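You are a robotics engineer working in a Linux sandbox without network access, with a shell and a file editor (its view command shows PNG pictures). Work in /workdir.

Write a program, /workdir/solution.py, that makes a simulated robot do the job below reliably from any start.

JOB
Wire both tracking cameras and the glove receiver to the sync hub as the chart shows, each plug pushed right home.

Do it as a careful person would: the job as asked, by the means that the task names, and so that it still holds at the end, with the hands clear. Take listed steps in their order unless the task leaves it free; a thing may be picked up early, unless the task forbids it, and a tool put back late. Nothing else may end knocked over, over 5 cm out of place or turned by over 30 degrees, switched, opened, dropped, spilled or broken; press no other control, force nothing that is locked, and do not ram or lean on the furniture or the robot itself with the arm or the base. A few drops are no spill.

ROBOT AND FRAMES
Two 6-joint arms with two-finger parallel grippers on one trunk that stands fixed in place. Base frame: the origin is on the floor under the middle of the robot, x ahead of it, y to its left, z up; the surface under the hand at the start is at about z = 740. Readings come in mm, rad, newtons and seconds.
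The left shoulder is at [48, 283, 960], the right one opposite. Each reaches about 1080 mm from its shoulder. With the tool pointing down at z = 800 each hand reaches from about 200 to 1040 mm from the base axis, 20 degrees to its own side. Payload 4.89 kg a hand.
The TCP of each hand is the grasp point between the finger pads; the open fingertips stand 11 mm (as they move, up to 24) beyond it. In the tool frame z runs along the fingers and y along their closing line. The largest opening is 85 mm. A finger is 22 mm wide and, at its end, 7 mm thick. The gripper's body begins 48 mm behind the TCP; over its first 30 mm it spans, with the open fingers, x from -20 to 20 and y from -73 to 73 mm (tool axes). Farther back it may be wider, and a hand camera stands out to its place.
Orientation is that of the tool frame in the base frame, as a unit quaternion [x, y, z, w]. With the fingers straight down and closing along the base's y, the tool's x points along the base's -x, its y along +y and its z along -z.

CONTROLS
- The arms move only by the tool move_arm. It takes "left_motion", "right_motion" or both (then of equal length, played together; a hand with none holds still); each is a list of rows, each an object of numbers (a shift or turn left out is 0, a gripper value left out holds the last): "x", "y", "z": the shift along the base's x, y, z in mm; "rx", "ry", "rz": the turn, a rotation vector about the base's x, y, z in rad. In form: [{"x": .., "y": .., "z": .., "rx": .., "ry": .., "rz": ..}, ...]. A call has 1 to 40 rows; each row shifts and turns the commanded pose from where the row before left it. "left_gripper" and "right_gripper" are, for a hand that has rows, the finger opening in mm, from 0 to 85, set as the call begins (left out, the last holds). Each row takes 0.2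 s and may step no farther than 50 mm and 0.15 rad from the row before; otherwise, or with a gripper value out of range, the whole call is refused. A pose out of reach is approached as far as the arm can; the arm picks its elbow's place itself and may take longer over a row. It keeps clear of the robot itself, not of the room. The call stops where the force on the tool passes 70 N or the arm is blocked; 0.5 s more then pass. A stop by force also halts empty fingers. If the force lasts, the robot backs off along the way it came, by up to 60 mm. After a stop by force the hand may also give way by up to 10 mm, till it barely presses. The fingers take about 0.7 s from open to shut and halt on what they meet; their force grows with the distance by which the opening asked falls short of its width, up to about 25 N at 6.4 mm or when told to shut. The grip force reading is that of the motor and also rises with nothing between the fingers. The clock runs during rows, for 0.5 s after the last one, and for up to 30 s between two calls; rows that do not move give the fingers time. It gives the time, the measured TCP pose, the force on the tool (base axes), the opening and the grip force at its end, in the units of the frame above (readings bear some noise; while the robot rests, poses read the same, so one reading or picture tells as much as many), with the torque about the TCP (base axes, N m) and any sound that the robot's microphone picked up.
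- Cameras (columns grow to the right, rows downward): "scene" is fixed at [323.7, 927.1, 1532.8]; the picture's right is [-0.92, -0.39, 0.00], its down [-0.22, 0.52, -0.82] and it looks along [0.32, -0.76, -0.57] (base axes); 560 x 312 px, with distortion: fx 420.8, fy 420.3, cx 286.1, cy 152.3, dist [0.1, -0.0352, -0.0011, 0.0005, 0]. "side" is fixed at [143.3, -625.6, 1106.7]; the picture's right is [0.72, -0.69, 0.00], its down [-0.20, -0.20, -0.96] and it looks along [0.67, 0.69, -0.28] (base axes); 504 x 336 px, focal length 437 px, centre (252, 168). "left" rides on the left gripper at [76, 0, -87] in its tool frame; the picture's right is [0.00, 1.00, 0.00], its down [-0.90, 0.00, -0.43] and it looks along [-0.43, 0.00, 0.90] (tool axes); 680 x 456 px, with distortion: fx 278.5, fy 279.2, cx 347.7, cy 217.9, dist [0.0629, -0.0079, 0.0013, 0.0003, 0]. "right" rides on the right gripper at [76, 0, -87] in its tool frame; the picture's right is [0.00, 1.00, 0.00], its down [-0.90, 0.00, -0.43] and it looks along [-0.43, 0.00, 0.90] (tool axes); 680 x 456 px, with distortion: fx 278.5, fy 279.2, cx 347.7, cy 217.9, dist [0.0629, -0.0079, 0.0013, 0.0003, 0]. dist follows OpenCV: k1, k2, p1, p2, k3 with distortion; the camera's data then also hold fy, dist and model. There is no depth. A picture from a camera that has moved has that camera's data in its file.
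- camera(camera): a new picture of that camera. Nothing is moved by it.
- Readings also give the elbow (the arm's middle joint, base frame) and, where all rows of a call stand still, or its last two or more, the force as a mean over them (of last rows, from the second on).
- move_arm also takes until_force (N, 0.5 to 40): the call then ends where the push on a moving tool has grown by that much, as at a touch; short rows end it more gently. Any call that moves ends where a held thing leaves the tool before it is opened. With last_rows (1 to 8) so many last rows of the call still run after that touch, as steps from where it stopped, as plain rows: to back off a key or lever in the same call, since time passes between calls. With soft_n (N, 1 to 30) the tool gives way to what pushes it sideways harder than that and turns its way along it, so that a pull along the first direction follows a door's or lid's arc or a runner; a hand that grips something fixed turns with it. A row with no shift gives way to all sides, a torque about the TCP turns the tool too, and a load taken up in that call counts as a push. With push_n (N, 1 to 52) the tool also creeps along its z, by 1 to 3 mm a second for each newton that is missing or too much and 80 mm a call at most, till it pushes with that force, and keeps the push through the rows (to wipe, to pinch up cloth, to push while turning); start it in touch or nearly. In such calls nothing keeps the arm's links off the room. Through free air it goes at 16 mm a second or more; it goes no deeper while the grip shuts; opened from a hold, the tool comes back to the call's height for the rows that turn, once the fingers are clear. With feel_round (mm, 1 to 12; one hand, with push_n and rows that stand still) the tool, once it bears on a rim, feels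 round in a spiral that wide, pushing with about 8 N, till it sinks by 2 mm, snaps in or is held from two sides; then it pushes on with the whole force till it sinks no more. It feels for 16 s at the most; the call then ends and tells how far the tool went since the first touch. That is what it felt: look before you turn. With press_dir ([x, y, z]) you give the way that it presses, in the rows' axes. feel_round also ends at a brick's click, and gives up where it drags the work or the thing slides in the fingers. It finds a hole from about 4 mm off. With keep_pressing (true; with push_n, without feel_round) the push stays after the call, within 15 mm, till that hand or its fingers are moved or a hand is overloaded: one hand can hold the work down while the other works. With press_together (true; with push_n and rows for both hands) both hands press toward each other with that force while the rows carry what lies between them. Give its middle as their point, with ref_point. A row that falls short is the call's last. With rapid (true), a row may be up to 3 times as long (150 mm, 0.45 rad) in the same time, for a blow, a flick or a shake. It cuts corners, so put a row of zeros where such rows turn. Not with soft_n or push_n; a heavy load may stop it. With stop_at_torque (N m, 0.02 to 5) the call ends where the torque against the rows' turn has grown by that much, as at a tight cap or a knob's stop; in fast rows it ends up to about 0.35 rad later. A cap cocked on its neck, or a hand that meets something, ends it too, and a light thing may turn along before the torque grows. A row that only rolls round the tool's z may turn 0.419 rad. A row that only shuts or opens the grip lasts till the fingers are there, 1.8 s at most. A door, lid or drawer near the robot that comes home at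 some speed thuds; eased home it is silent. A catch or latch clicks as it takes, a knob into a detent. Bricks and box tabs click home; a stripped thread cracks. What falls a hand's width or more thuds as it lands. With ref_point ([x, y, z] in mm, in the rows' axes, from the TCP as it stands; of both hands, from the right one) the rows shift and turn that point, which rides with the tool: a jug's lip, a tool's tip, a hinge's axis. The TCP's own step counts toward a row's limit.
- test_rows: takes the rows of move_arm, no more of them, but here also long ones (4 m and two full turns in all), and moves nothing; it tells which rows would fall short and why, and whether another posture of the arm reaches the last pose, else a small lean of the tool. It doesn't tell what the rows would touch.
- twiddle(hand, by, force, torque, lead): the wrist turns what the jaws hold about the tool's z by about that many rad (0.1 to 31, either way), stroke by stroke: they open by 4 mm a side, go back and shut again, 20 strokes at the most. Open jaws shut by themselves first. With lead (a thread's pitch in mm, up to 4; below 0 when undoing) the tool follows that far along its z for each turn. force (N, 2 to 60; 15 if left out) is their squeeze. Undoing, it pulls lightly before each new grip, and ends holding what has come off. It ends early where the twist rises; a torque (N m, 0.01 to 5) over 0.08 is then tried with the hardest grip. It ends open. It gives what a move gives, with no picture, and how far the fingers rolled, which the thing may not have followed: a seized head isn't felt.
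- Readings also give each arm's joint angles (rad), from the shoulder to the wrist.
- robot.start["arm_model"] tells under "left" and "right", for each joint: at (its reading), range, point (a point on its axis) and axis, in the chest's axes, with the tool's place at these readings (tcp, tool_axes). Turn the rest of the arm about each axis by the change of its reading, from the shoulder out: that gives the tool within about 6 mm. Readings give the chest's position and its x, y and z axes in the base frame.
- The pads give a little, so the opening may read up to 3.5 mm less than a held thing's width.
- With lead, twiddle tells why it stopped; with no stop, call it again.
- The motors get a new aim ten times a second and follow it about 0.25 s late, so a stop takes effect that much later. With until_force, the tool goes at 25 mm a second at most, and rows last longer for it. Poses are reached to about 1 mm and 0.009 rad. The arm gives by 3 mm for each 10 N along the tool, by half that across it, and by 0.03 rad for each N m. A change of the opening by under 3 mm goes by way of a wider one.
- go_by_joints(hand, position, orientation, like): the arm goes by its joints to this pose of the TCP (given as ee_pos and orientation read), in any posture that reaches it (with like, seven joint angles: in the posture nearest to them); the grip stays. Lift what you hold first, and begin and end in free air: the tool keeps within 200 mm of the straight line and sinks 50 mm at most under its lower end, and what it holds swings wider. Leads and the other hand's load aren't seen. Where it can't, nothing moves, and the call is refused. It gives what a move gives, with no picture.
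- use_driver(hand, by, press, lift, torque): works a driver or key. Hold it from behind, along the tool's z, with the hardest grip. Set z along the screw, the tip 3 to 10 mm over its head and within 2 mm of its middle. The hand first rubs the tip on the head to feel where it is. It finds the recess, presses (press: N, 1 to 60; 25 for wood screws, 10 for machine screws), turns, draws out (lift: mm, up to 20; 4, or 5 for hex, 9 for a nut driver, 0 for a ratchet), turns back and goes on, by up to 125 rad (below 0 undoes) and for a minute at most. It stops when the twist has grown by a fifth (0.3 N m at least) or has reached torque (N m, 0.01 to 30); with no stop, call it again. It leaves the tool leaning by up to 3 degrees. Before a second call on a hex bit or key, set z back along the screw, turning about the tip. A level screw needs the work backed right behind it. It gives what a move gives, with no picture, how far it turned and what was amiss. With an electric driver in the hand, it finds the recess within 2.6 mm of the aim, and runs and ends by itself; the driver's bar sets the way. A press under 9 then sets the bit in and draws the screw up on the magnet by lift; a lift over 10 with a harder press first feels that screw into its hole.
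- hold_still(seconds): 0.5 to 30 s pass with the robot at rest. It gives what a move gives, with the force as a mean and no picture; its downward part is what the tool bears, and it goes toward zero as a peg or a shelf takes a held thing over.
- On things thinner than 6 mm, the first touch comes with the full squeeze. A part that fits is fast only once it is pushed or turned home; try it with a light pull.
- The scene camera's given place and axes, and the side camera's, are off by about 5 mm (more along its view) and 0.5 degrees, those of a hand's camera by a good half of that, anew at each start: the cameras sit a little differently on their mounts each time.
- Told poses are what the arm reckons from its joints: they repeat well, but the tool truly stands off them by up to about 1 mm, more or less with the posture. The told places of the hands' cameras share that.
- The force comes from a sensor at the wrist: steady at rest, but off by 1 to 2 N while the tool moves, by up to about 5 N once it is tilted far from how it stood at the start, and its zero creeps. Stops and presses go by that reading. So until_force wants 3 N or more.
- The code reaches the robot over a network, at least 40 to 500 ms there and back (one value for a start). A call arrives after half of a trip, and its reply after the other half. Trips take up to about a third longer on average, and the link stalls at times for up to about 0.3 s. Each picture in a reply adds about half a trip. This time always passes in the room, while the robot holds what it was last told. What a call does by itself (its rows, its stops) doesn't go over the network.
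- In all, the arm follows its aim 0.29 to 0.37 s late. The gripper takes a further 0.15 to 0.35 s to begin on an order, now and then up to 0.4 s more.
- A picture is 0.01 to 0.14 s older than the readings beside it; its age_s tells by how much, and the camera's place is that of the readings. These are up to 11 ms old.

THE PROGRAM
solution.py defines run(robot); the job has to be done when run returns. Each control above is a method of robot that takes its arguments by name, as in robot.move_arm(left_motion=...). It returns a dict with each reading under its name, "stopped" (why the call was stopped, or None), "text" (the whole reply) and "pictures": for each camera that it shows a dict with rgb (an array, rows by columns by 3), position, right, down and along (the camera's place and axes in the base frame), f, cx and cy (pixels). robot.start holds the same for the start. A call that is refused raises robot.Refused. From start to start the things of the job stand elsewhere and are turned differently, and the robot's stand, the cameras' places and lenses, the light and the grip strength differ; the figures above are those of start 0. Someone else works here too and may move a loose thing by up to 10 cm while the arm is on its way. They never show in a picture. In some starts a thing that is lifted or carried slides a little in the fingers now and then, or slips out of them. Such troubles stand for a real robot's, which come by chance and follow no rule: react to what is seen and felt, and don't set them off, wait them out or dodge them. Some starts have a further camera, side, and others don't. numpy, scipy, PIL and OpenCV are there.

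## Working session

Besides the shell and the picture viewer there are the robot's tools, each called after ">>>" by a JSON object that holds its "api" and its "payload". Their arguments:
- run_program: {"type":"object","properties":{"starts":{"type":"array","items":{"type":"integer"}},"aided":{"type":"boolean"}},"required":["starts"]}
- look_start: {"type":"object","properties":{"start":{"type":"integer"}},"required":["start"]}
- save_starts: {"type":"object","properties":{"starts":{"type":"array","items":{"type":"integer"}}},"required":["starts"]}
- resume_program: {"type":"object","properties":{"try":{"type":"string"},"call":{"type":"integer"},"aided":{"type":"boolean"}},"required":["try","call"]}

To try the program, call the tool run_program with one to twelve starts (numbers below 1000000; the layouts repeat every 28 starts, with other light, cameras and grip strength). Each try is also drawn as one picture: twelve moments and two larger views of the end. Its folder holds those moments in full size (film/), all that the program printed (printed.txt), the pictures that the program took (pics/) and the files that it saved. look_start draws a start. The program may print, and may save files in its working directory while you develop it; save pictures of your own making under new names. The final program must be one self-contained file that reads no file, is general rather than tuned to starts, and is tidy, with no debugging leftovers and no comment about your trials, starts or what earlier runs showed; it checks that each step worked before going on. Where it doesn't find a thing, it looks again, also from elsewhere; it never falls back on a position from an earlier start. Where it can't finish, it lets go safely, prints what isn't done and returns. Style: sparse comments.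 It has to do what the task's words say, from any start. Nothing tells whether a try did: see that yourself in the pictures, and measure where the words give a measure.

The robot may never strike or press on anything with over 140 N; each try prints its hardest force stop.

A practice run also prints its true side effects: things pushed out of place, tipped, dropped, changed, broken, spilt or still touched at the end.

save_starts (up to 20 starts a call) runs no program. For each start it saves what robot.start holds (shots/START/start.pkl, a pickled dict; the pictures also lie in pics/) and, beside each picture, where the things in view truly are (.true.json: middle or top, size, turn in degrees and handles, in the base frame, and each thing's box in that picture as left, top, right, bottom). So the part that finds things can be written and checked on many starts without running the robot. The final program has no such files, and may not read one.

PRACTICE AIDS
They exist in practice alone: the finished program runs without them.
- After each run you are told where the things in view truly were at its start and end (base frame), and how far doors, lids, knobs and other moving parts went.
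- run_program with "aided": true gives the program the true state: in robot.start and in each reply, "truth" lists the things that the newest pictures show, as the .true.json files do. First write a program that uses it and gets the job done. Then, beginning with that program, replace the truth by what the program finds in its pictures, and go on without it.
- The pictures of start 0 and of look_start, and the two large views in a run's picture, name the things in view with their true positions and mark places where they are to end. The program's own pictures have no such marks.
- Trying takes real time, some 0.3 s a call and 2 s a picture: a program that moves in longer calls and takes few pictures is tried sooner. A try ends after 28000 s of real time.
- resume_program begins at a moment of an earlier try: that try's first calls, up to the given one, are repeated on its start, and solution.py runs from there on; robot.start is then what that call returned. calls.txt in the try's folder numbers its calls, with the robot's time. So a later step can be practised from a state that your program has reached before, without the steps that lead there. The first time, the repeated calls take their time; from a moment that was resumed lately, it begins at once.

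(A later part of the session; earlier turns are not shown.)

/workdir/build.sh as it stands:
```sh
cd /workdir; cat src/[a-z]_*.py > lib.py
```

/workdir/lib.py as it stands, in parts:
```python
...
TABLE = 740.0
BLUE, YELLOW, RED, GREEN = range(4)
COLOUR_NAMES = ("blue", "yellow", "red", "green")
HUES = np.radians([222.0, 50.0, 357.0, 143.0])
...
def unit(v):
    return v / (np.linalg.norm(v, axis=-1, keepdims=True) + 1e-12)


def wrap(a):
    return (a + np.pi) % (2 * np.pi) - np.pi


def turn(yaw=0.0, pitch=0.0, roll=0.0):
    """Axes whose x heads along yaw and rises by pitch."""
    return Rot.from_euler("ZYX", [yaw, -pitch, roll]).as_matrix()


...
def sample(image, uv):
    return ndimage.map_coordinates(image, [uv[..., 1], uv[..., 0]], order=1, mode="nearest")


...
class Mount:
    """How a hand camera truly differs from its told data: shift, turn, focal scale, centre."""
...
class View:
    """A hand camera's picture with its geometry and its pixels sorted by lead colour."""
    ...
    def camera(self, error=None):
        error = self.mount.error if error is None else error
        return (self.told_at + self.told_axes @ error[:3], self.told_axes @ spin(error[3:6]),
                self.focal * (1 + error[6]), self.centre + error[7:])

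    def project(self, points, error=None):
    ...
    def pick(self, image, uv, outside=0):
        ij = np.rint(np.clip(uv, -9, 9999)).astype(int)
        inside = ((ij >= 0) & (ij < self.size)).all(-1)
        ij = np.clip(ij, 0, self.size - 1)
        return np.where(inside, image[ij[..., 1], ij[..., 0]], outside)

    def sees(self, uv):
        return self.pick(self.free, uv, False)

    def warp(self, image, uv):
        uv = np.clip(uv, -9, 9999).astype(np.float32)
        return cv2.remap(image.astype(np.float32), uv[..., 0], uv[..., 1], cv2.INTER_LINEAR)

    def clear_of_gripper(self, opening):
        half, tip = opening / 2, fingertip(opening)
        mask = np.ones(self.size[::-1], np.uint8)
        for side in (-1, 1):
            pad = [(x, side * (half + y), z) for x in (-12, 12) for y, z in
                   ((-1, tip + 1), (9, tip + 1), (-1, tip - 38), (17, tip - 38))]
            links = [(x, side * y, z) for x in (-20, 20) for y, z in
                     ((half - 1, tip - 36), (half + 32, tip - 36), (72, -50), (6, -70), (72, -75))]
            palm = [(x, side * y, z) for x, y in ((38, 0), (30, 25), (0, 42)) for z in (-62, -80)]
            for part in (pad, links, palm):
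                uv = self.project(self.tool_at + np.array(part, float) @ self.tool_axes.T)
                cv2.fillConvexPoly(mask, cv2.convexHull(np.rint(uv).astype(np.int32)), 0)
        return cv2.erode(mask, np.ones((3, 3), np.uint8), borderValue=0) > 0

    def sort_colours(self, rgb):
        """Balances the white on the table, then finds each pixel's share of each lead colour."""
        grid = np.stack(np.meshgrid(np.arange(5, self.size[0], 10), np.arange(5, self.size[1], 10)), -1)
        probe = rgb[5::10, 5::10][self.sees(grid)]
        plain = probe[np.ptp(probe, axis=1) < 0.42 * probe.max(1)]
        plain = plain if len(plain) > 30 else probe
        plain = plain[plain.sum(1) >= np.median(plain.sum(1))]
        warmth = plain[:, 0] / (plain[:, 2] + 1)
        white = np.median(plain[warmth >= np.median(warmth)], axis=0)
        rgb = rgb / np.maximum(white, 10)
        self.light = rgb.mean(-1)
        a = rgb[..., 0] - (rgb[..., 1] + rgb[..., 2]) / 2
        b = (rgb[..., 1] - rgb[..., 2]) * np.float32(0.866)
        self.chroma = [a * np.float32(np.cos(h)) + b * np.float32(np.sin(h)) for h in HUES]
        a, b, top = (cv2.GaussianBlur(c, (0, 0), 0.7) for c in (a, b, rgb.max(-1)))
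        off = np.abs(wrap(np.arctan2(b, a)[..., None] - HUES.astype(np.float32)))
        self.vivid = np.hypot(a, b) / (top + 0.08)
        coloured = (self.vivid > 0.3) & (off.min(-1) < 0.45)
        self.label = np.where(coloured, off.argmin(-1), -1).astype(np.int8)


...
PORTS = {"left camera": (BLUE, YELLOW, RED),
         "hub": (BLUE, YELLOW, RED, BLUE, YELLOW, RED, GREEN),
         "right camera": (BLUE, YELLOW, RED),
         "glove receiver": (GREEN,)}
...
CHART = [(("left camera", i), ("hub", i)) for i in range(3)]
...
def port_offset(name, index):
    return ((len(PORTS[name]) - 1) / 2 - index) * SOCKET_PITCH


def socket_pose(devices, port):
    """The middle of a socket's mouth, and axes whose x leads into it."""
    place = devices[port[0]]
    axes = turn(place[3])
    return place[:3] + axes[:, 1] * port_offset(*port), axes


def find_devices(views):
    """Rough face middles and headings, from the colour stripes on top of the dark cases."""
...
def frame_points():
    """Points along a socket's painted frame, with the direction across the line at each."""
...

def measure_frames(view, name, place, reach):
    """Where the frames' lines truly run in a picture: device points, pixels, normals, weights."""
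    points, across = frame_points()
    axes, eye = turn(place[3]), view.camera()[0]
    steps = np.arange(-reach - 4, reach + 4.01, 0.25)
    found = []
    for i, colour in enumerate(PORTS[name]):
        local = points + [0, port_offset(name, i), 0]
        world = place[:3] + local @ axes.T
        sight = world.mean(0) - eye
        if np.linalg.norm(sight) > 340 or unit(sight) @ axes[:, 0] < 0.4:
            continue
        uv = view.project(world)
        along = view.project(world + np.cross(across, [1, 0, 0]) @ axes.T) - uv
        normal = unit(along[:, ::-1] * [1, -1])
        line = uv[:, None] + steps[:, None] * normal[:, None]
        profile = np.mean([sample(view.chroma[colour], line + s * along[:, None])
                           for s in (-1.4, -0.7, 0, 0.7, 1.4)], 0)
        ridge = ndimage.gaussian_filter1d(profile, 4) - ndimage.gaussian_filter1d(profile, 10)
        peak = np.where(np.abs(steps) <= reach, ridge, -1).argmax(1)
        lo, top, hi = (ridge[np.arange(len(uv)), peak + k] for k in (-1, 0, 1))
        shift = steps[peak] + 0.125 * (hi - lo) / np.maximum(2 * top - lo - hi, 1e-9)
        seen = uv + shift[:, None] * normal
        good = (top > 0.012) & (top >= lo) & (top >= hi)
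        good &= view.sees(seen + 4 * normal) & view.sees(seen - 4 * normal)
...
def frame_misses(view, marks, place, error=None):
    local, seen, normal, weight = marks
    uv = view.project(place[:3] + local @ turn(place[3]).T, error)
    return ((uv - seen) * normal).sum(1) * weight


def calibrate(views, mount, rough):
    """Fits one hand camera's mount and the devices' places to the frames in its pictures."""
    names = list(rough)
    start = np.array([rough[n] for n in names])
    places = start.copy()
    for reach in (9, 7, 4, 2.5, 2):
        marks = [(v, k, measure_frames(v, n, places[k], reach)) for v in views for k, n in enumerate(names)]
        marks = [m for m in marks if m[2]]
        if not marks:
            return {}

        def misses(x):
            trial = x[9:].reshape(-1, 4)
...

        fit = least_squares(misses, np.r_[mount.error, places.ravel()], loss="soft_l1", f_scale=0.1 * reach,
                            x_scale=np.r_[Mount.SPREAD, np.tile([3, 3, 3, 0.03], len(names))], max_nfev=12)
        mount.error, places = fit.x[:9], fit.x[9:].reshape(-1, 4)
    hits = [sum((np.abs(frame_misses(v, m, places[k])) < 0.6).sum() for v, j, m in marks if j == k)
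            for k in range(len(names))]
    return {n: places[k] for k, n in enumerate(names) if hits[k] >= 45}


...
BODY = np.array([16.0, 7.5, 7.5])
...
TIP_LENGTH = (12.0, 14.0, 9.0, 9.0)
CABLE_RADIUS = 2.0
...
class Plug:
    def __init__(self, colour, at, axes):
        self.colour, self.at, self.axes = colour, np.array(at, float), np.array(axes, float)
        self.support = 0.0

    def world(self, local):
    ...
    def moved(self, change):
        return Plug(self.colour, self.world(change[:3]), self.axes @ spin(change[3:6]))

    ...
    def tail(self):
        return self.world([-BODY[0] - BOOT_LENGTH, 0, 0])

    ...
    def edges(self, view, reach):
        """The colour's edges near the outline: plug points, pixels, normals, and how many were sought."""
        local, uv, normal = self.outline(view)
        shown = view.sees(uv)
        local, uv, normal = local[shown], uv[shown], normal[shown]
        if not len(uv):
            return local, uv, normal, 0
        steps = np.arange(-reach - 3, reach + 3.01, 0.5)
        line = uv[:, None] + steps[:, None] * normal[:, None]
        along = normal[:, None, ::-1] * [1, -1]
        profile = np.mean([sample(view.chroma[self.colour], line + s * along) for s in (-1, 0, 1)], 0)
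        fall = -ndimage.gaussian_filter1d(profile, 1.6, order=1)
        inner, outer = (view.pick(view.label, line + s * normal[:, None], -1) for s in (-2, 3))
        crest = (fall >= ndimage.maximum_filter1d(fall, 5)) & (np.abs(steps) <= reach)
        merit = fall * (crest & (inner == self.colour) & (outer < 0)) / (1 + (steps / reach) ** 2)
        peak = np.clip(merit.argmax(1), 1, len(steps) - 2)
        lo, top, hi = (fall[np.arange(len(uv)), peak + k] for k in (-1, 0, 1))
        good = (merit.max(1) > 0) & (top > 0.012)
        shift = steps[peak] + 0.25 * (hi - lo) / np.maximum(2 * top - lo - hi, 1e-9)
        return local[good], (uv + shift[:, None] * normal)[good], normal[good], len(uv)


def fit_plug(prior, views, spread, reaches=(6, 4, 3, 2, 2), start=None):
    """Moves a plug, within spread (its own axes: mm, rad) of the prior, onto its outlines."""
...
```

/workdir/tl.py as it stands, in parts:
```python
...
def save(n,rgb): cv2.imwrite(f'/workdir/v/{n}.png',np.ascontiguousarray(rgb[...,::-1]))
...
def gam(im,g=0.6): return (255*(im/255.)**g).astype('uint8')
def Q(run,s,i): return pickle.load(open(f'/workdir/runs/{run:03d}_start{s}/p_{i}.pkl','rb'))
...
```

View /workdir/v/a.png

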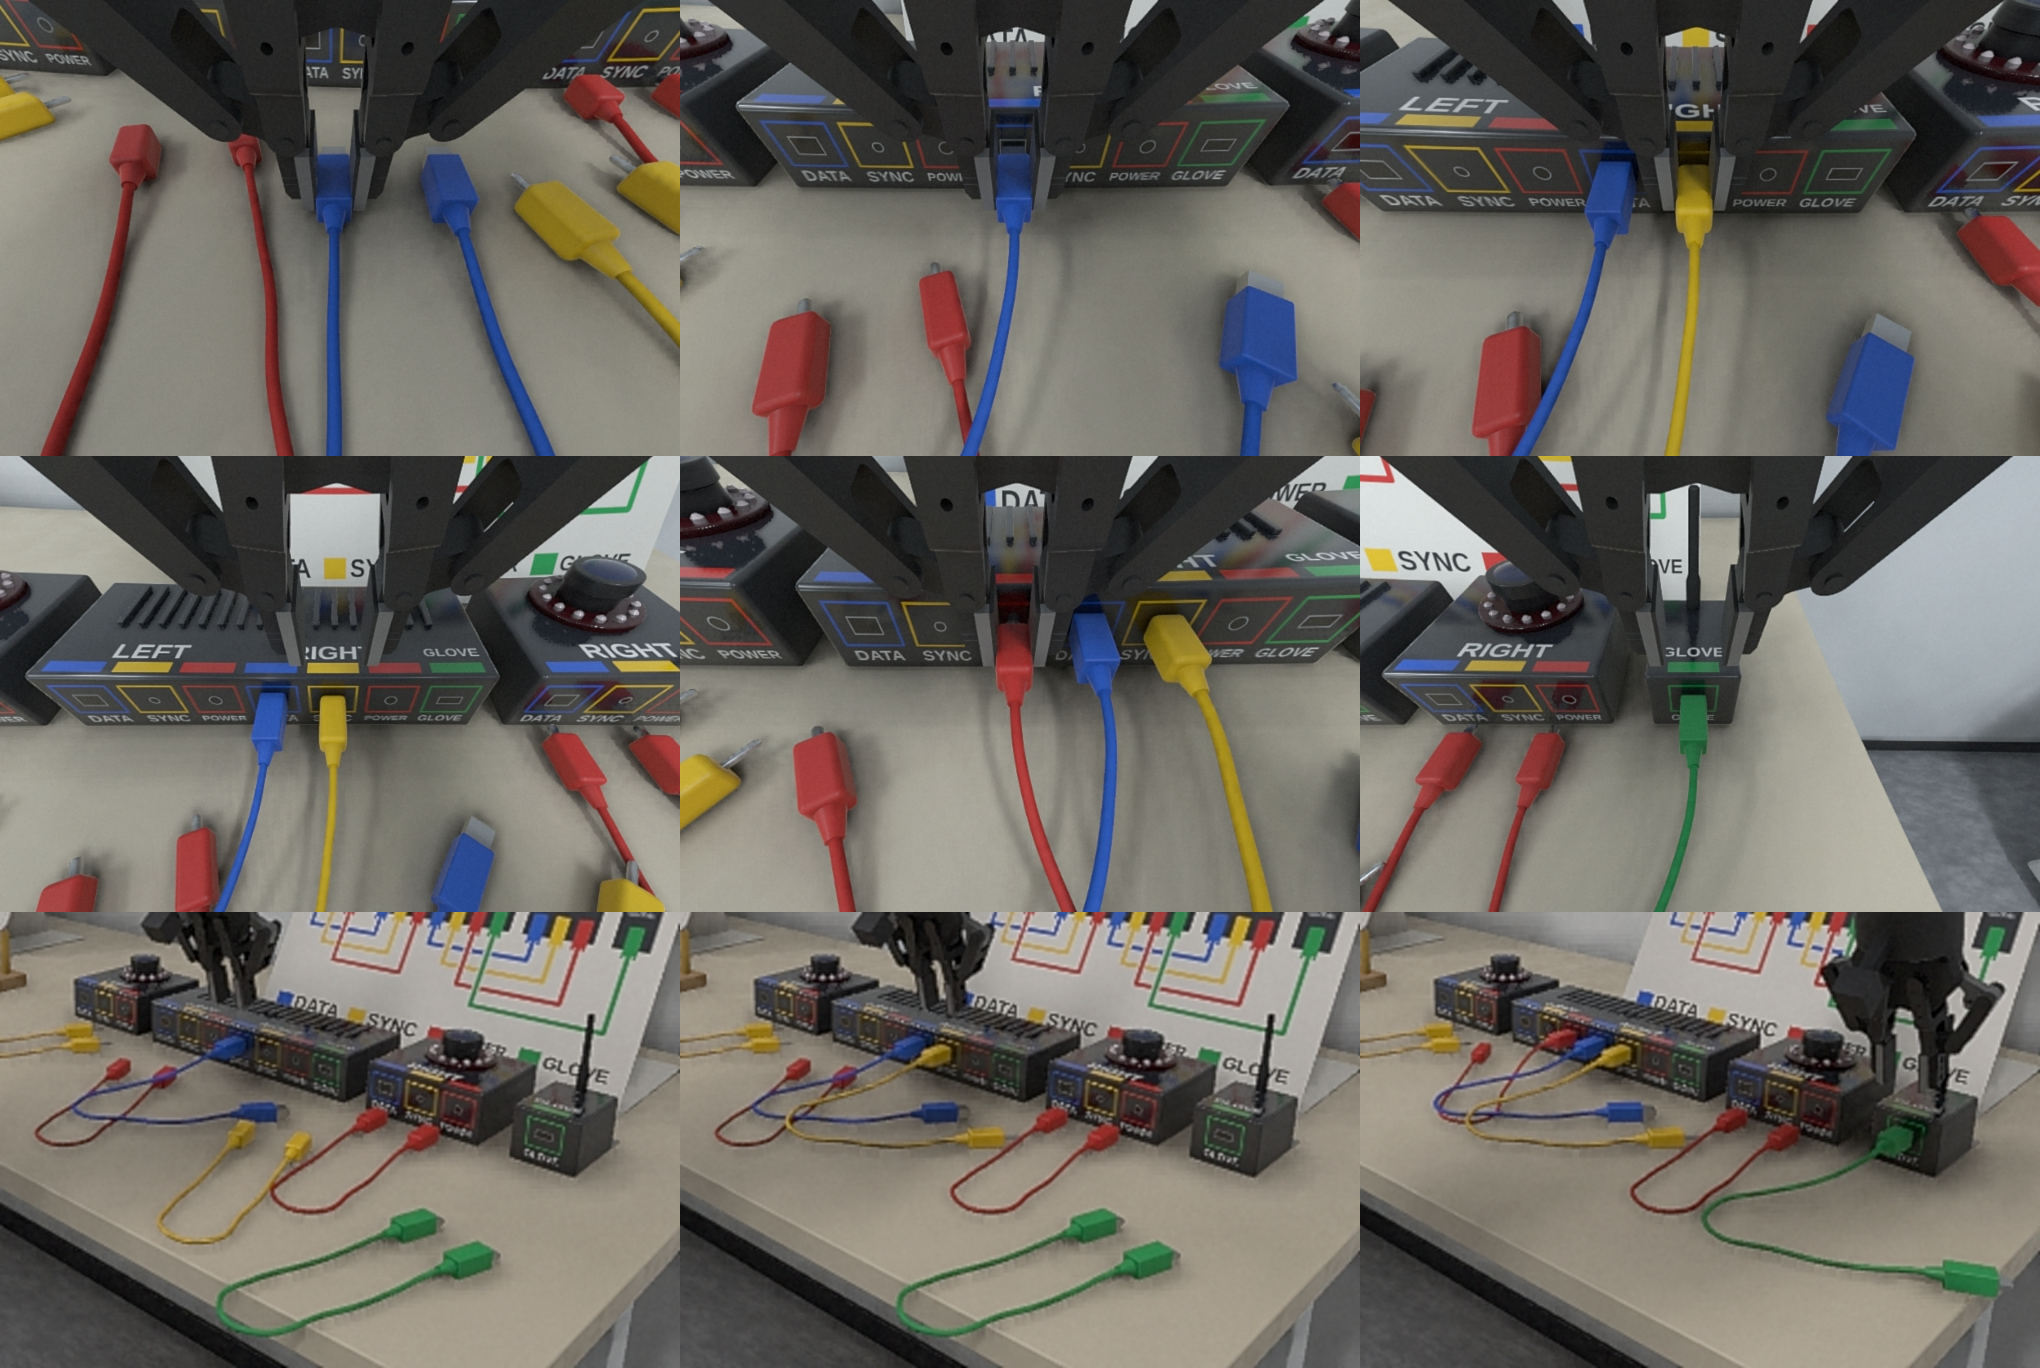

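```bash
cd /workdir; python3 - <<'E'
s=open('src/a_view.py').read()
i=s.index("            pad = [(x"); j=s.index("                uv = self.project(self.tool_at")
s=s[:i]+'''            pad = [(x, side * (half + y), z) for x in (-11, 11) for y, z in
                   ((-0.5, tip - 2), (9, tip - 2), (-0.5, tip - 38), (14, tip - 38))]
            inner = [(x, side * y, z) for x in (-8, 20) for y, z in
                     ((half, tip - 40), (half + 18, tip - 40), (8, -75), (40, -75))]
            outer = [(x, side * y, z) for x in (-6, 14) for y, z in
                     ((half + 5, tip - 37), (half + 26, tip - 38), (half + 34, tip - 46), (72, -70), (30, -80))]
            palm = [(x, side * y, z) for x, y in ((38, 0), (30, 25), (0, 42), (-10, 0)) for z in (-58, -80)]
            for part in (pad, inner, outer, palm):
'''+s[j:]
s=s.replace('''        self.label = np.where(coloured, off.argmin(-1), -1).astype(np.int8)
''','''        self.label = np.where(coloured, off.argmin(-1), PLAIN).astype(np.int8)
        self.depths = {}

    def depth_in(self, colour):
        """Pixels inside a colour's patches, negative outside; about zero where another colour may hide it."""
        if colour not in self.depths:
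            chroma = cv2.GaussianBlur(self.chroma[colour], (0, 0), 0.6)
            mask = (self.label == colour) & (chroma > 0.45 * cv2.dilate(chroma, np.ones((5, 5))))
            inside, outside = (cv2.distanceTransform(m.astype(np.uint8), cv2.DIST_L2, 5) for m in (mask, ~mask))
            depth = np.clip(np.where(mask, inside - 0.5, 0.5 - outside), -4, 1.8)
            depth[(self.label != PLAIN) & (self.label != colour)] = -0.2
            self.depths[colour] = cv2.GaussianBlur(depth, (0, 0), 0.7)
        return self.depths[colour]
''').replace("COLOUR_NAMES =","PLAIN, HIDDEN = -1, -2\nCOLOUR_NAMES =")
open('src/a_view.py','w').write(s)

s=open('src/b_devices.py').read()
s=s.replace("def measure_frames(view, name, place, reach):","""def frames_in_view(view, name, place):
    points, _ = frame_points()
    axes, eye = turn(place[3]), view.camera()[0]
    for i, colour in enumerate(PORTS[name]):
        local = points + [0, port_offset(name, i), 0]
        world = place[:3] + local @ axes.T
        sight = world.mean(0) - eye
        if np.linalg.norm(sight) < 340 and unit(sight) @ axes[:, 0] > 0.4:
            yield colour, local, world


def frames_shift(view, devices):
    \"\"\"The shift in pixels that best lays the expected frames on the painted ones.\"\"\"
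    ridges = [np.clip(cv2.GaussianBlur(c, (0, 0), 1.5) - cv2.GaussianBlur(c, (0, 0), 4), -0.02, 0.03) * view.free
              for c in view.chroma]
    shifts = np.stack(np.meshgrid(np.arange(-26, 27), np.arange(-26, 27)), -1).reshape(-1, 2)
    score = np.zeros(len(shifts))
    for name, place in devices.items():
        for colour, _, world in frames_in_view(view, name, place):
            score += view.pick(ridges[colour], view.project(world) + shifts[:, None]).sum(1)
    return shifts[score.argmax()]


def measure_frames(view, name, place, reach, guess=0):""")
i=s.index("    points, across = frame_points()\n    axes, eye = turn(place[3]), view.camera()[0]\n    steps"); j=s.index("        along = view.project")
s=s[:i]+'''    across, axes = frame_points()[1], turn(place[3])
    steps = np.arange(-reach - 4, reach + 4.01, 0.25)
    found = []
    for colour, local, world in frames_in_view(view, name, place):
        uv = view.project(world)
'''+s[j:]
s=s.replace("        line = uv[:, None] + steps[:, None] * normal[:, None]\n","        uv = uv + guess\n        line = uv[:, None] + steps[:, None] * normal[:, None]\n")
s=s.replace('''    for reach in (9, 7, 4, 2.5, 2):
        marks = [(v, k, measure_frames(v, n, places[k], reach)) for v in views for k, n in enumerate(names)]
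        marks = [m for m in marks if m[2]]
''','''    guesses = [frames_shift(v, rough) for v in views]
    for reach in (5, 6, 4, 2.5, 2):
        marks = [(v, k, measure_frames(v, n, places[k], reach, guess))
                 for v, guess in zip(views, guesses) for k, n in enumerate(names)]
        marks, guesses = [m for m in marks if m[2]], [0] * len(views)
''')
s=s.replace('''            return np.concatenate([frame_misses(v, m, trial[k], x[:9]) for v, k, m in marks]
                                  + [0.3 * x[:9] / Mount.SPREAD, (0.3 * (trial - start) / [8, 8, 0.5, 0.1]).ravel()])

        fit = least_squares(misses, np.r_[mount.error, places.ravel()], loss="soft_l1", f_scale=0.1 * reach,
                            x_scale=np.r_[Mount.SPREAD, np.tile([3, 3, 3, 0.03], len(names))], max_nfev=12)
''','''            miss = np.concatenate([frame_misses(v, m, trial[k], x[:9]) for v, k, m in marks])
            return np.r_[miss / (1 + (miss / (0.15 * reach)) ** 2) ** 0.3, x[:9] / Mount.SPREAD,
                         ((trial - start) / [15, 15, 0.6, 0.1]).ravel()]

        fit = least_squares(misses, np.r_[mount.error, places.ravel()], max_nfev=12,
                            x_scale=np.r_[Mount.SPREAD, np.tile([3, 3, 3, 0.03], len(names))])
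''')
s+='''

DEVICE_SIZE = {"left camera": (80, 59), "hub": (70, 138), "right camera": (80, 59), "glove receiver": (60, 27)}


def in_devices(devices, points, margin):
    inside = np.zeros(len(points), bool)
    for name, place in devices.items():
        back, left, _ = ((points - place[:3]) @ turn(place[3])).T
        inside |= (back > -margin) & (np.abs(left) < DEVICE_SIZE[name][1] + margin)
    return inside
'''
open('src/b_devices.py','w').write(s)

s=open('src/c_plugs.py').read()
s=s.replace("""        merit = fall * (crest & (inner == self.colour) & (outer < 0)) / (1 + (steps / reach) ** 2)
""","""        faint = np.roll(profile, -5, 1) < 0.5 * np.roll(profile, 4, 1)
        border = (inner == self.colour) & ((outer == PLAIN) | ((outer == self.colour) & faint))
        merit = fall * (crest & border) / (1 + (steps / reach) ** 2)
""").replace("normal[:, None], -1) for s","normal[:, None], PLAIN) for s")
s=s.replace("        shown = view.sees(uv)\n","""        label = view.pick(view.label, uv + 2 * normal, PLAIN)
        shown = view.sees(uv - 5 * normal) & ((label == PLAIN) | (label == self.colour))
""")
open('src/c_plugs.py','w').write(s)
E
cat > src/d_leads.py <<'E'


# ---------------------------------------------------------------- leads

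CABLE_LENGTH = 330.0


def evidence(views, colour, points):
    """How well points lie in a colour, as a mean over the pictures that show them."""
    total, count = np.zeros(points.shape[:-1]), np.zeros(points.shape[:-1])
    for view in views:
        uv = view.project(points)
        weight = view.sees(uv) * np.clip((560 - np.linalg.norm(points - view.told_at, axis=-1)) / 150, 0, 2)
        total += weight * sample(view.depth_in(colour), uv)
        count += weight
    return (total - 0.2) / (count + 0.3)


def carve(views, points):
    """The colour that fills each point in space, or PLAIN."""
    votes, empty = np.zeros((len(points), 4), np.int8), np.zeros(len(points), np.int8)
    seen, alive = np.zeros(len(points), np.int8), np.arange(len(points))
    for view in views:
        near = alive[np.linalg.norm(points[alive] - view.told_at, axis=1) < 520]
        label = view.pick(np.where(view.free, view.label, HIDDEN), view.project(points[near]), HIDDEN)
        votes[near] += label[:, None] == np.arange(4)
        empty[near] += label == PLAIN
        seen[near] += label != HIDDEN
        alive = alive[empty[alive] < 2]
    best = votes.max(1)
    return np.where((best >= 2 + 2 * empty) & (2 * best >= seen) & (empty < 2), votes.argmax(1), PLAIN)


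def plug_fill(views, plug):
    core = [(x, y, 0) for x in (-12, -4, 4, 12) for y in (-4, 4)] + [(-20, 0, 0), (-26, 0, 0)]
    return evidence(views, plug.colour, plug.world(core)).mean()


def near_views(views, point, count=5):
    shown = [v for v in views if v.sees(v.project(point))]
    return sorted(shown, key=lambda v: np.linalg.norm(v.told_at - point))[:count]


def plug_in_socket(views, devices, port):
    """The plug that sticks in a socket, however deep, or None."""
    mouth, axes = socket_pose(devices, port)
    colour = PORTS[port[0]][port[1]]
    home = Plug(colour, mouth - BODY[0] * axes[:, 0], axes)
    views, fits = near_views(views, home.at), []
    for out in np.arange(0, TIP_LENGTH[colour], 5):
        guess = home.moved([-out, 0, 0, 0, 0, 0])
        if plug_fill(views, guess) > 0.7:
            fits.append(fit_plug(guess, views, [4, 0.7, 0.7, 0.02, 0.03, 0.03], (4, 3, 2)))
    best = max(fits, key=lambda p: p.support, default=None)
    if best is None or best.support < 0.5 or np.abs((best.tip - mouth) @ axes[:, 1:]).max() > 3.5:
        return None
    best.port, best.gap = port, (home.at - best.at) @ axes[:, 0]
    return best if best.gap < TIP_LENGTH[colour] else None


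def overlap(a, b):
    line = np.array([(x, 0, 0) for x in range(-20, 13, 4)])
    return np.linalg.norm(a.world(line)[:, None] - b.world(line), axis=-1).min() < 9


def find_plugs(views, colour, grid, filled, known):
    """Loose plugs of one colour: thick places in the carved space that a plug's outline fits."""
    thick = np.argwhere(ndimage.binary_erosion(filled, np.ones((4, 4, 1))))
    if not len(thick):
        return []
    inside = [(x, y) for x in (-14, -7, 0, 7, 14) for y in (-5, 0, 5)] + [(x, 0) for x in (-19, -22, -25, -28, -31)]
    outside = [(x, y) for x in (-12, -4, 4, 12) for y in (-11, 11)] + [(21, y) for y in (-6, -2, 2, 6)]
    outside += [(x, y) for x in (-23, -29) for y in (-8, 8)] + [(27, 0)]
    yaws = np.arange(36) * np.pi / 18
    padded, scores = np.pad(filled, ((20, 20), (20, 20), (0, 0))), []
    for yaw in yaws:
        shares = []
        for pattern in (inside, outside):
            cells = thick[:, None, :2] + 20 + np.rint(np.array(pattern) @ turn(yaw)[:2, :2].T / 2).astype(int)
            shares.append(padded[cells[..., 0], cells[..., 1], thick[:, 2:]].mean(1))
        scores.append(shares[0] - 0.6 * shares[1] - 0.012 * np.abs(thick[:, 2] - 1))
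    scores = np.array(scores).T
    spots, fits = grid[tuple(thick.T)], []
    for _ in range(24):
        i, k = np.unravel_index(scores.argmax(), scores.shape)
        if scores[i, k] < 0.42:
            break
        scores[np.ix_(np.linalg.norm(spots - spots[i], axis=1) < 9, np.abs(wrap(yaws - yaws[k])) < 0.5)] = 0
        guess = Plug(colour, spots[i], turn(yaws[k]))
        if not any(overlap(guess, p) for p in known + [f for f in fits if f.support > 0.8]):
            fit = fit_plug(guess, near_views(views, guess.at), [5, 5, 5, 0.15, 0.2, 0.2], (6, 5, 4, 3, 2, 2))
            if fit.support > 0.52 and fit.at[2] > TABLE + 3 and plug_fill(views, fit) > 0.5:
                fits.append(fit)
    found = []
    for fit in sorted(fits, key=lambda p: -p.support):
        if not any(overlap(fit, p) for p in known + found):
            found.append(fit)
    return found


def trace_cable(views, plug, others, step=6.0):
    """Follows a plug's cable in space. Gives the best (cost, path) to each plug reached, and the best path."""
    turns = np.array([(a, b) for a in (0, -0.07, 0.07, -0.18, 0.18, -0.33, 0.33, -0.55, 0.55) for b in (0, -0.1, 0.1)])
    bending = 4 * turns[:, 0] ** 2 + 8 * turns[:, 1] ** 2
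    paths, cost = plug.tail[None, None], np.zeros(1)
    heading = np.array([[plug.yaw + np.pi, -np.arcsin(plug.axes[2, 0])]])
    reached, firm = {}, paths[0]
    for n in range(1, int(CABLE_LENGTH * 1.1 / step) + 1):
        parent = np.repeat(np.arange(len(paths)), len(turns))
        heading = (heading[:, None] + turns).reshape(-1, 2)
        yaw, slope = heading.T
        way = np.c_[np.cos(yaw) * np.cos(slope), np.sin(yaw) * np.cos(slope), np.sin(slope)]
        ends = paths[parent, -1] + step * way
        grounded = ends[:, 2] < TABLE + CABLE_RADIUS
        ends[grounded, 2], heading[grounded, 1] = TABLE + CABLE_RADIUS, 0
        fit = evidence(views, plug.colour, ends)
        cost = (cost[:, None] + bending).ravel() + 1.2 - fit + 0.003 * (ends[:, 2] - TABLE)
        order = cost.argsort()
        cells = np.rint(np.c_[ends / [1.5, 1.5, 2], heading / [0.16, 0.2]][order])
        keep = order[np.sort(np.unique(cells @ [1e9, 1e6, 1e4, 30, 1], return_index=True)[1])[:160]]
        paths = np.concatenate([paths[parent[keep]], ends[keep, None]], 1)
        cost, heading, way = cost[keep], heading[keep], way[keep]
        if fit[keep[0]] > 0 and cost[0] < 1.2 * n and n * step < CABLE_LENGTH:
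            firm = paths[0]
        if n * step > CABLE_LENGTH * 0.85:
            for other in others:
                gap = np.linalg.norm((paths[:, -1] - other.tail) * [1, 1, 0.5], axis=1)
                total = cost + gap + 10 * (1 - way @ other.axes[:, 0]) + ((n * step - CABLE_LENGTH) / 10) ** 2
                total = np.where(gap < 9, total / n, np.inf)
                if total.min() < reached.get(other, (2.0,))[0]:
                    reached[other] = (total.min(), np.vstack([paths[total.argmin(), :-1], other.tail]))
    return reached, firm


def pair_plugs(views, plugs, leads):
    """Gives each plug of one colour its cable and, where the cable leads to one, its mate."""
    links = []
    for plug in plugs:
        reached, plug.cable = trace_cable(views, plug, [p for p in plugs if p is not plug])
        plug.mate = None
        links += [(cost, plug, other, path) for other, (cost, path) in reached.items()]
    choices = [[link] for link in links]
    if leads > 1:
        choices += [[a, b] for a in links for b in links if not set(a[1:3]) & set(b[1:3])]
    for cost, a, b, path in min(choices, key=lambda c: sum(link[0] - 2 for link in c), default=[]):
        a.mate, b.mate, a.cable, b.cable, a.doubt, b.doubt = b, a, path, path[::-1], cost, cost


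def densify(path, spacing=2.0):
    run = np.r_[0, np.cumsum(np.linalg.norm(np.diff(path, axis=0), axis=1))]
    return np.array([np.interp(np.arange(0, run[-1] + 1e-6, spacing), run, c) for c in path.T]).T


class Scene:
    """All plugs and cables on the table, and the coloured things that are neither."""

    def __init__(self, views, devices):
        self.views, self.devices = views, devices
        hub = devices["hub"]
        grid = np.stack(np.meshgrid(np.arange(-340, 70, 2.0) + hub[0], np.arange(-500, 580, 2.0) + hub[1],
                                    TABLE + np.r_[2, 7.5:60:5.5, 70:110:10], indexing="ij"), -1)
        points = grid.reshape(-1, 3)
        filling = np.full(len(points), PLAIN)
        outside = ~in_devices(devices, points, 3)
        filling[outside] = carve(views, points[outside])
        ports = [port for link in CHART for port in link]
        seated = [p for p in (plug_in_socket(views, devices, port) for port in ports) if p]
        self.plugs = []
        for colour in range(4):
            plugs = [p for p in seated if p.colour == colour]
            plugs += find_plugs(views, colour, grid, (filling == colour).reshape(grid.shape[:3]), plugs)
            pair_plugs(views, plugs, PORTS["hub"].count(colour))
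            self.plugs += [p for p in plugs if p.port or len(p.cable) > 12]
        self.filled = points[filling != PLAIN]
E
python3 - <<'E'
s=open('/workdir/src/c_plugs.py').read()
s=s.replace("        self.support = 0.0\n","        self.support = self.gap = self.doubt = 0.0\n        self.port = self.mate = self.cable = None\n",1)
open('/workdir/src/c_plugs.py','w').write(s)
E
cat >> tl.py <<'E'
COL=[(60,120,255),(255,230,0),(255,40,40),(0,255,90)]
def draw(sc,res=0.6,x0=570,x1=950,y0=None,y1=None,text=''):
    Yh=sc.devices['hub'][1]; y0=Yh-460 if y0 is None else y0; y1=Yh+560 if y1 is None else y1
    X,Y=np.meshgrid(np.arange(x1,x0,-res),np.arange(y1,y0,-res),indexing='ij'); G=np.dstack([X,Y,X*0+746])
    im=np.zeros(X.shape+(3,),'f4'); best=np.full(X.shape,1e9)
    for v in sc.views:
        uv=v.project(G); d=np.where(v.sees(uv),np.linalg.norm(G-v.told_at,axis=-1),2e9); m=d<best
        im[m]=v.warp(v.rgb,uv)[m]; best[m]=d[m]
    im=gam(im.astype('uint8'),.8)
    T=lambda p:(int((y1-p[1])/res),int((x1-p[0])/res))
    for q in getattr(sc,'strange',[]): cv2.circle(im,T(q),0,(255,0,255),-1)
    for p in sc.plugs:
        c=p.world([(-16,-7.5,0),(16,-7.5,0),(25,0,0),(16,7.5,0),(-16,7.5,0)])
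        cv2.polylines(im,[np.array([T(q) for q in c])],True,(255,255,255) if p.mate else (255,0,255),1)
        for q in p.cable: cv2.circle(im,T(q),int(1+(q[2]-742)/5),COL[p.colour] if q[2]>745.5 else (0,0,0),1)
        cv2.putText(im,'%d'%(p.support*100)+('/%.1f'%p.gap if p.port else ''),T(p.tip+[6,12,0]),0,.35,(0,255,255),1)
    cv2.putText(im,text,(5,im.shape[0]-8),0,.6,(255,255,0),2)
    return im
E
sh build.sh; cat > t5.py <<'E'
from tl import *
from lib import *
import time
ims=[]
for s in (0,4,8,19):
    M={h:Mount() for h in 'LR'}; D={}
    V={h:[View(Q(4,s,h+str(i)),M[h],85) for i in range(9)] for h in 'LR'}
    r=find_devices(V['L'][:3]+V['R'][:3])
    for h in 'LR':
        d=calibrate(V[h][1:],M[h],r); print(s,h,M[h].error[:3],{n[0]:v[:3] for n,v in d.items()}); D.update(d)
    V=[View(Q(4,s,h+str(i)),M[h],85) for i in range(3) for h in 'LR']
    t=time.time(); sc=Scene(V,D); print(time.time()-t,len(sc.plugs))
    print([(p.colour,round(p.at[2]-740,1).item(),round(float(p.doubt),2),int(np.linalg.norm(np.diff(p.cable,axis=0),axis=1).sum())) for p in sc.plugs])
    ims.append(draw(sc,1.05))
g=grid(ims,2)
p=Q(4,19,'R2'); a=p['rgb'].copy(); a[~View(p,M['R'],85).free,0]+=60
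M['R'].error=pickle.load(open('cal4.pkl','rb'))[0,'R'][0]; p=Q(5,0,'c0'); b=p['rgb'].copy(); b[~View(p,M['R'],15).free,0]+=60
lo=np.zeros((256,g.shape[1],3),'uint8'); lo[:,:1360]=np.hstack([a,b])[200:]
save('a',np.vstack([g,lo]))
E
python3 t5.py
```

```text
0 L [ 0.2   1.44 -0.81] {'h': array([900.22, -15.49, 769.97]), 'l': array([900.29, 194.34, 769.94])}
0 R [ 1.36 -0.04  1.71] {'h': array([899.65, -15.05, 769.97]), 'r': array([ 899.64, -225.04,  769.94]), 'g': array([ 899.5 , -336.92,  769.97])}
5.758811712265015 17
[(0, 7.2, 0.15, 329), (0, 6.8, 0.15, 329), (0, 7.7, 0.11, 331), (0, 7.6, 0.11, 331), (0, 35.6, 0.0, 323), (0, 66.9, 0.0, 319), (0, 38.5, 0.0, 324), (1, 7.5, 0.08, 330), (1, 7.3, -0.05, 331), (1, 7.3, 0.08, 330), (1, 7.2, -0.05, 331), (2, 7.5, -0.05, 330), (2, 7.4, -0.05, 330), (2, 7.7, -0.01, 330), (2, 7.8, -0.01, 330), (3, 6.6, 0.0, 119), (3, 7.3, 0.0, 131)]
4 L [-3.75  3.81 -0.2 ] {'h': array([899.24,  35.91, 769.55]), 'l': array([899.4 , 245.82, 769.26])}
4 R [-0.39 -4.98 -7.06] {'h': array([900.14,  34.66, 770.22]), 'r': array([ 900.22, -175.3 ,  770.11]), 'g': array([ 900.09, -287.34,  770.11])}
5.019135236740112 13
[(0, 6.5, 0.01, 330), (0, 6.4, 0.01, 330), (0, 76.9, 0.0, 318), (1, 7.1, 0.36, 323), (1, 7.3, 0.36, 323), (1, 6.9, -0.06, 330), (1, 6.9, -0.06, 330), (2, 7.4, 0.13, 329), (2, 7.1, 0.13, 329), (2, 7.0, -0.02, 330), (2, 6.8, -0.02, 330), (3, 7.3, 0.32, 330), (3, 7.7, 0.32, 330)]
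8 L [-1.46 -0.52 -2.44] {'h': array([899.84,  35.1 , 770.03]), 'l': array([899.86, 245.  , 769.99])}
8 R [ 1.42  3.21 -3.45] {'h': array([899.25,  35.64, 770.38]), 'r': array([ 899.22, -174.48,  770.28]), 'g': array([ 899.21, -286.52,  770.23])}
5.132810354232788 15
[(0, 7.0, -0.06, 329), (0, 8.1, -0.02, 330), (0, 8.2, -0.02, 330), (0, 7.6, -0.06, 329), (1, 7.4, 0.09, 329), (1, 7.4, 0.0, 149), (1, 7.8, 0.0, 323), (1, 6.9, 0.09, 329), (1, 29.5, 0.0, 323), (2, 7.7, 0.26, 330), (2, 7.7, -0.02, 330), (2, 7.8, -0.02, 330), (2, 7.4, 0.26, 330), (3, 7.1, 0.53, 330), (3, 7.4, 0.53, 330)]
19 L [ 2.74 -1.53  0.66] {'h': array([899.42,  84.61, 769.92]), 'l': array([899.54, 294.53, 769.93])}
19 R [2.76 0.25 7.18] {'h': array([900.81,  85.19, 770.41]), 'r': array([ 900.93, -124.9 ,  770.36]), 'g': array([ 900.89, -237.  ,  770.32])}
4.969489812850952 16
[(0, 7.7, 0.11, 330), (0, 7.8, 0.08, 328), (0, 7.7, 0.11, 330), (0, 7.7, 0.08, 328), (1, 4.6, 0.0, 126), (1, 7.4, 0.0, 125), (1, 8.1, 0.0, 120), (1, 8.1, 0.0, 119), (1, 15.5, 0.0, 125), (2, 7.4, -0.02, 330), (2, 7.4, 0.3, 330), (2, 7.4, -0.02, 330), (2, 7.3, 0.3, 330), (2, 19.5, 0.0, 77), (3, 7.2, 0.22, 332), (3, 7.0, 0.22, 332)]
```

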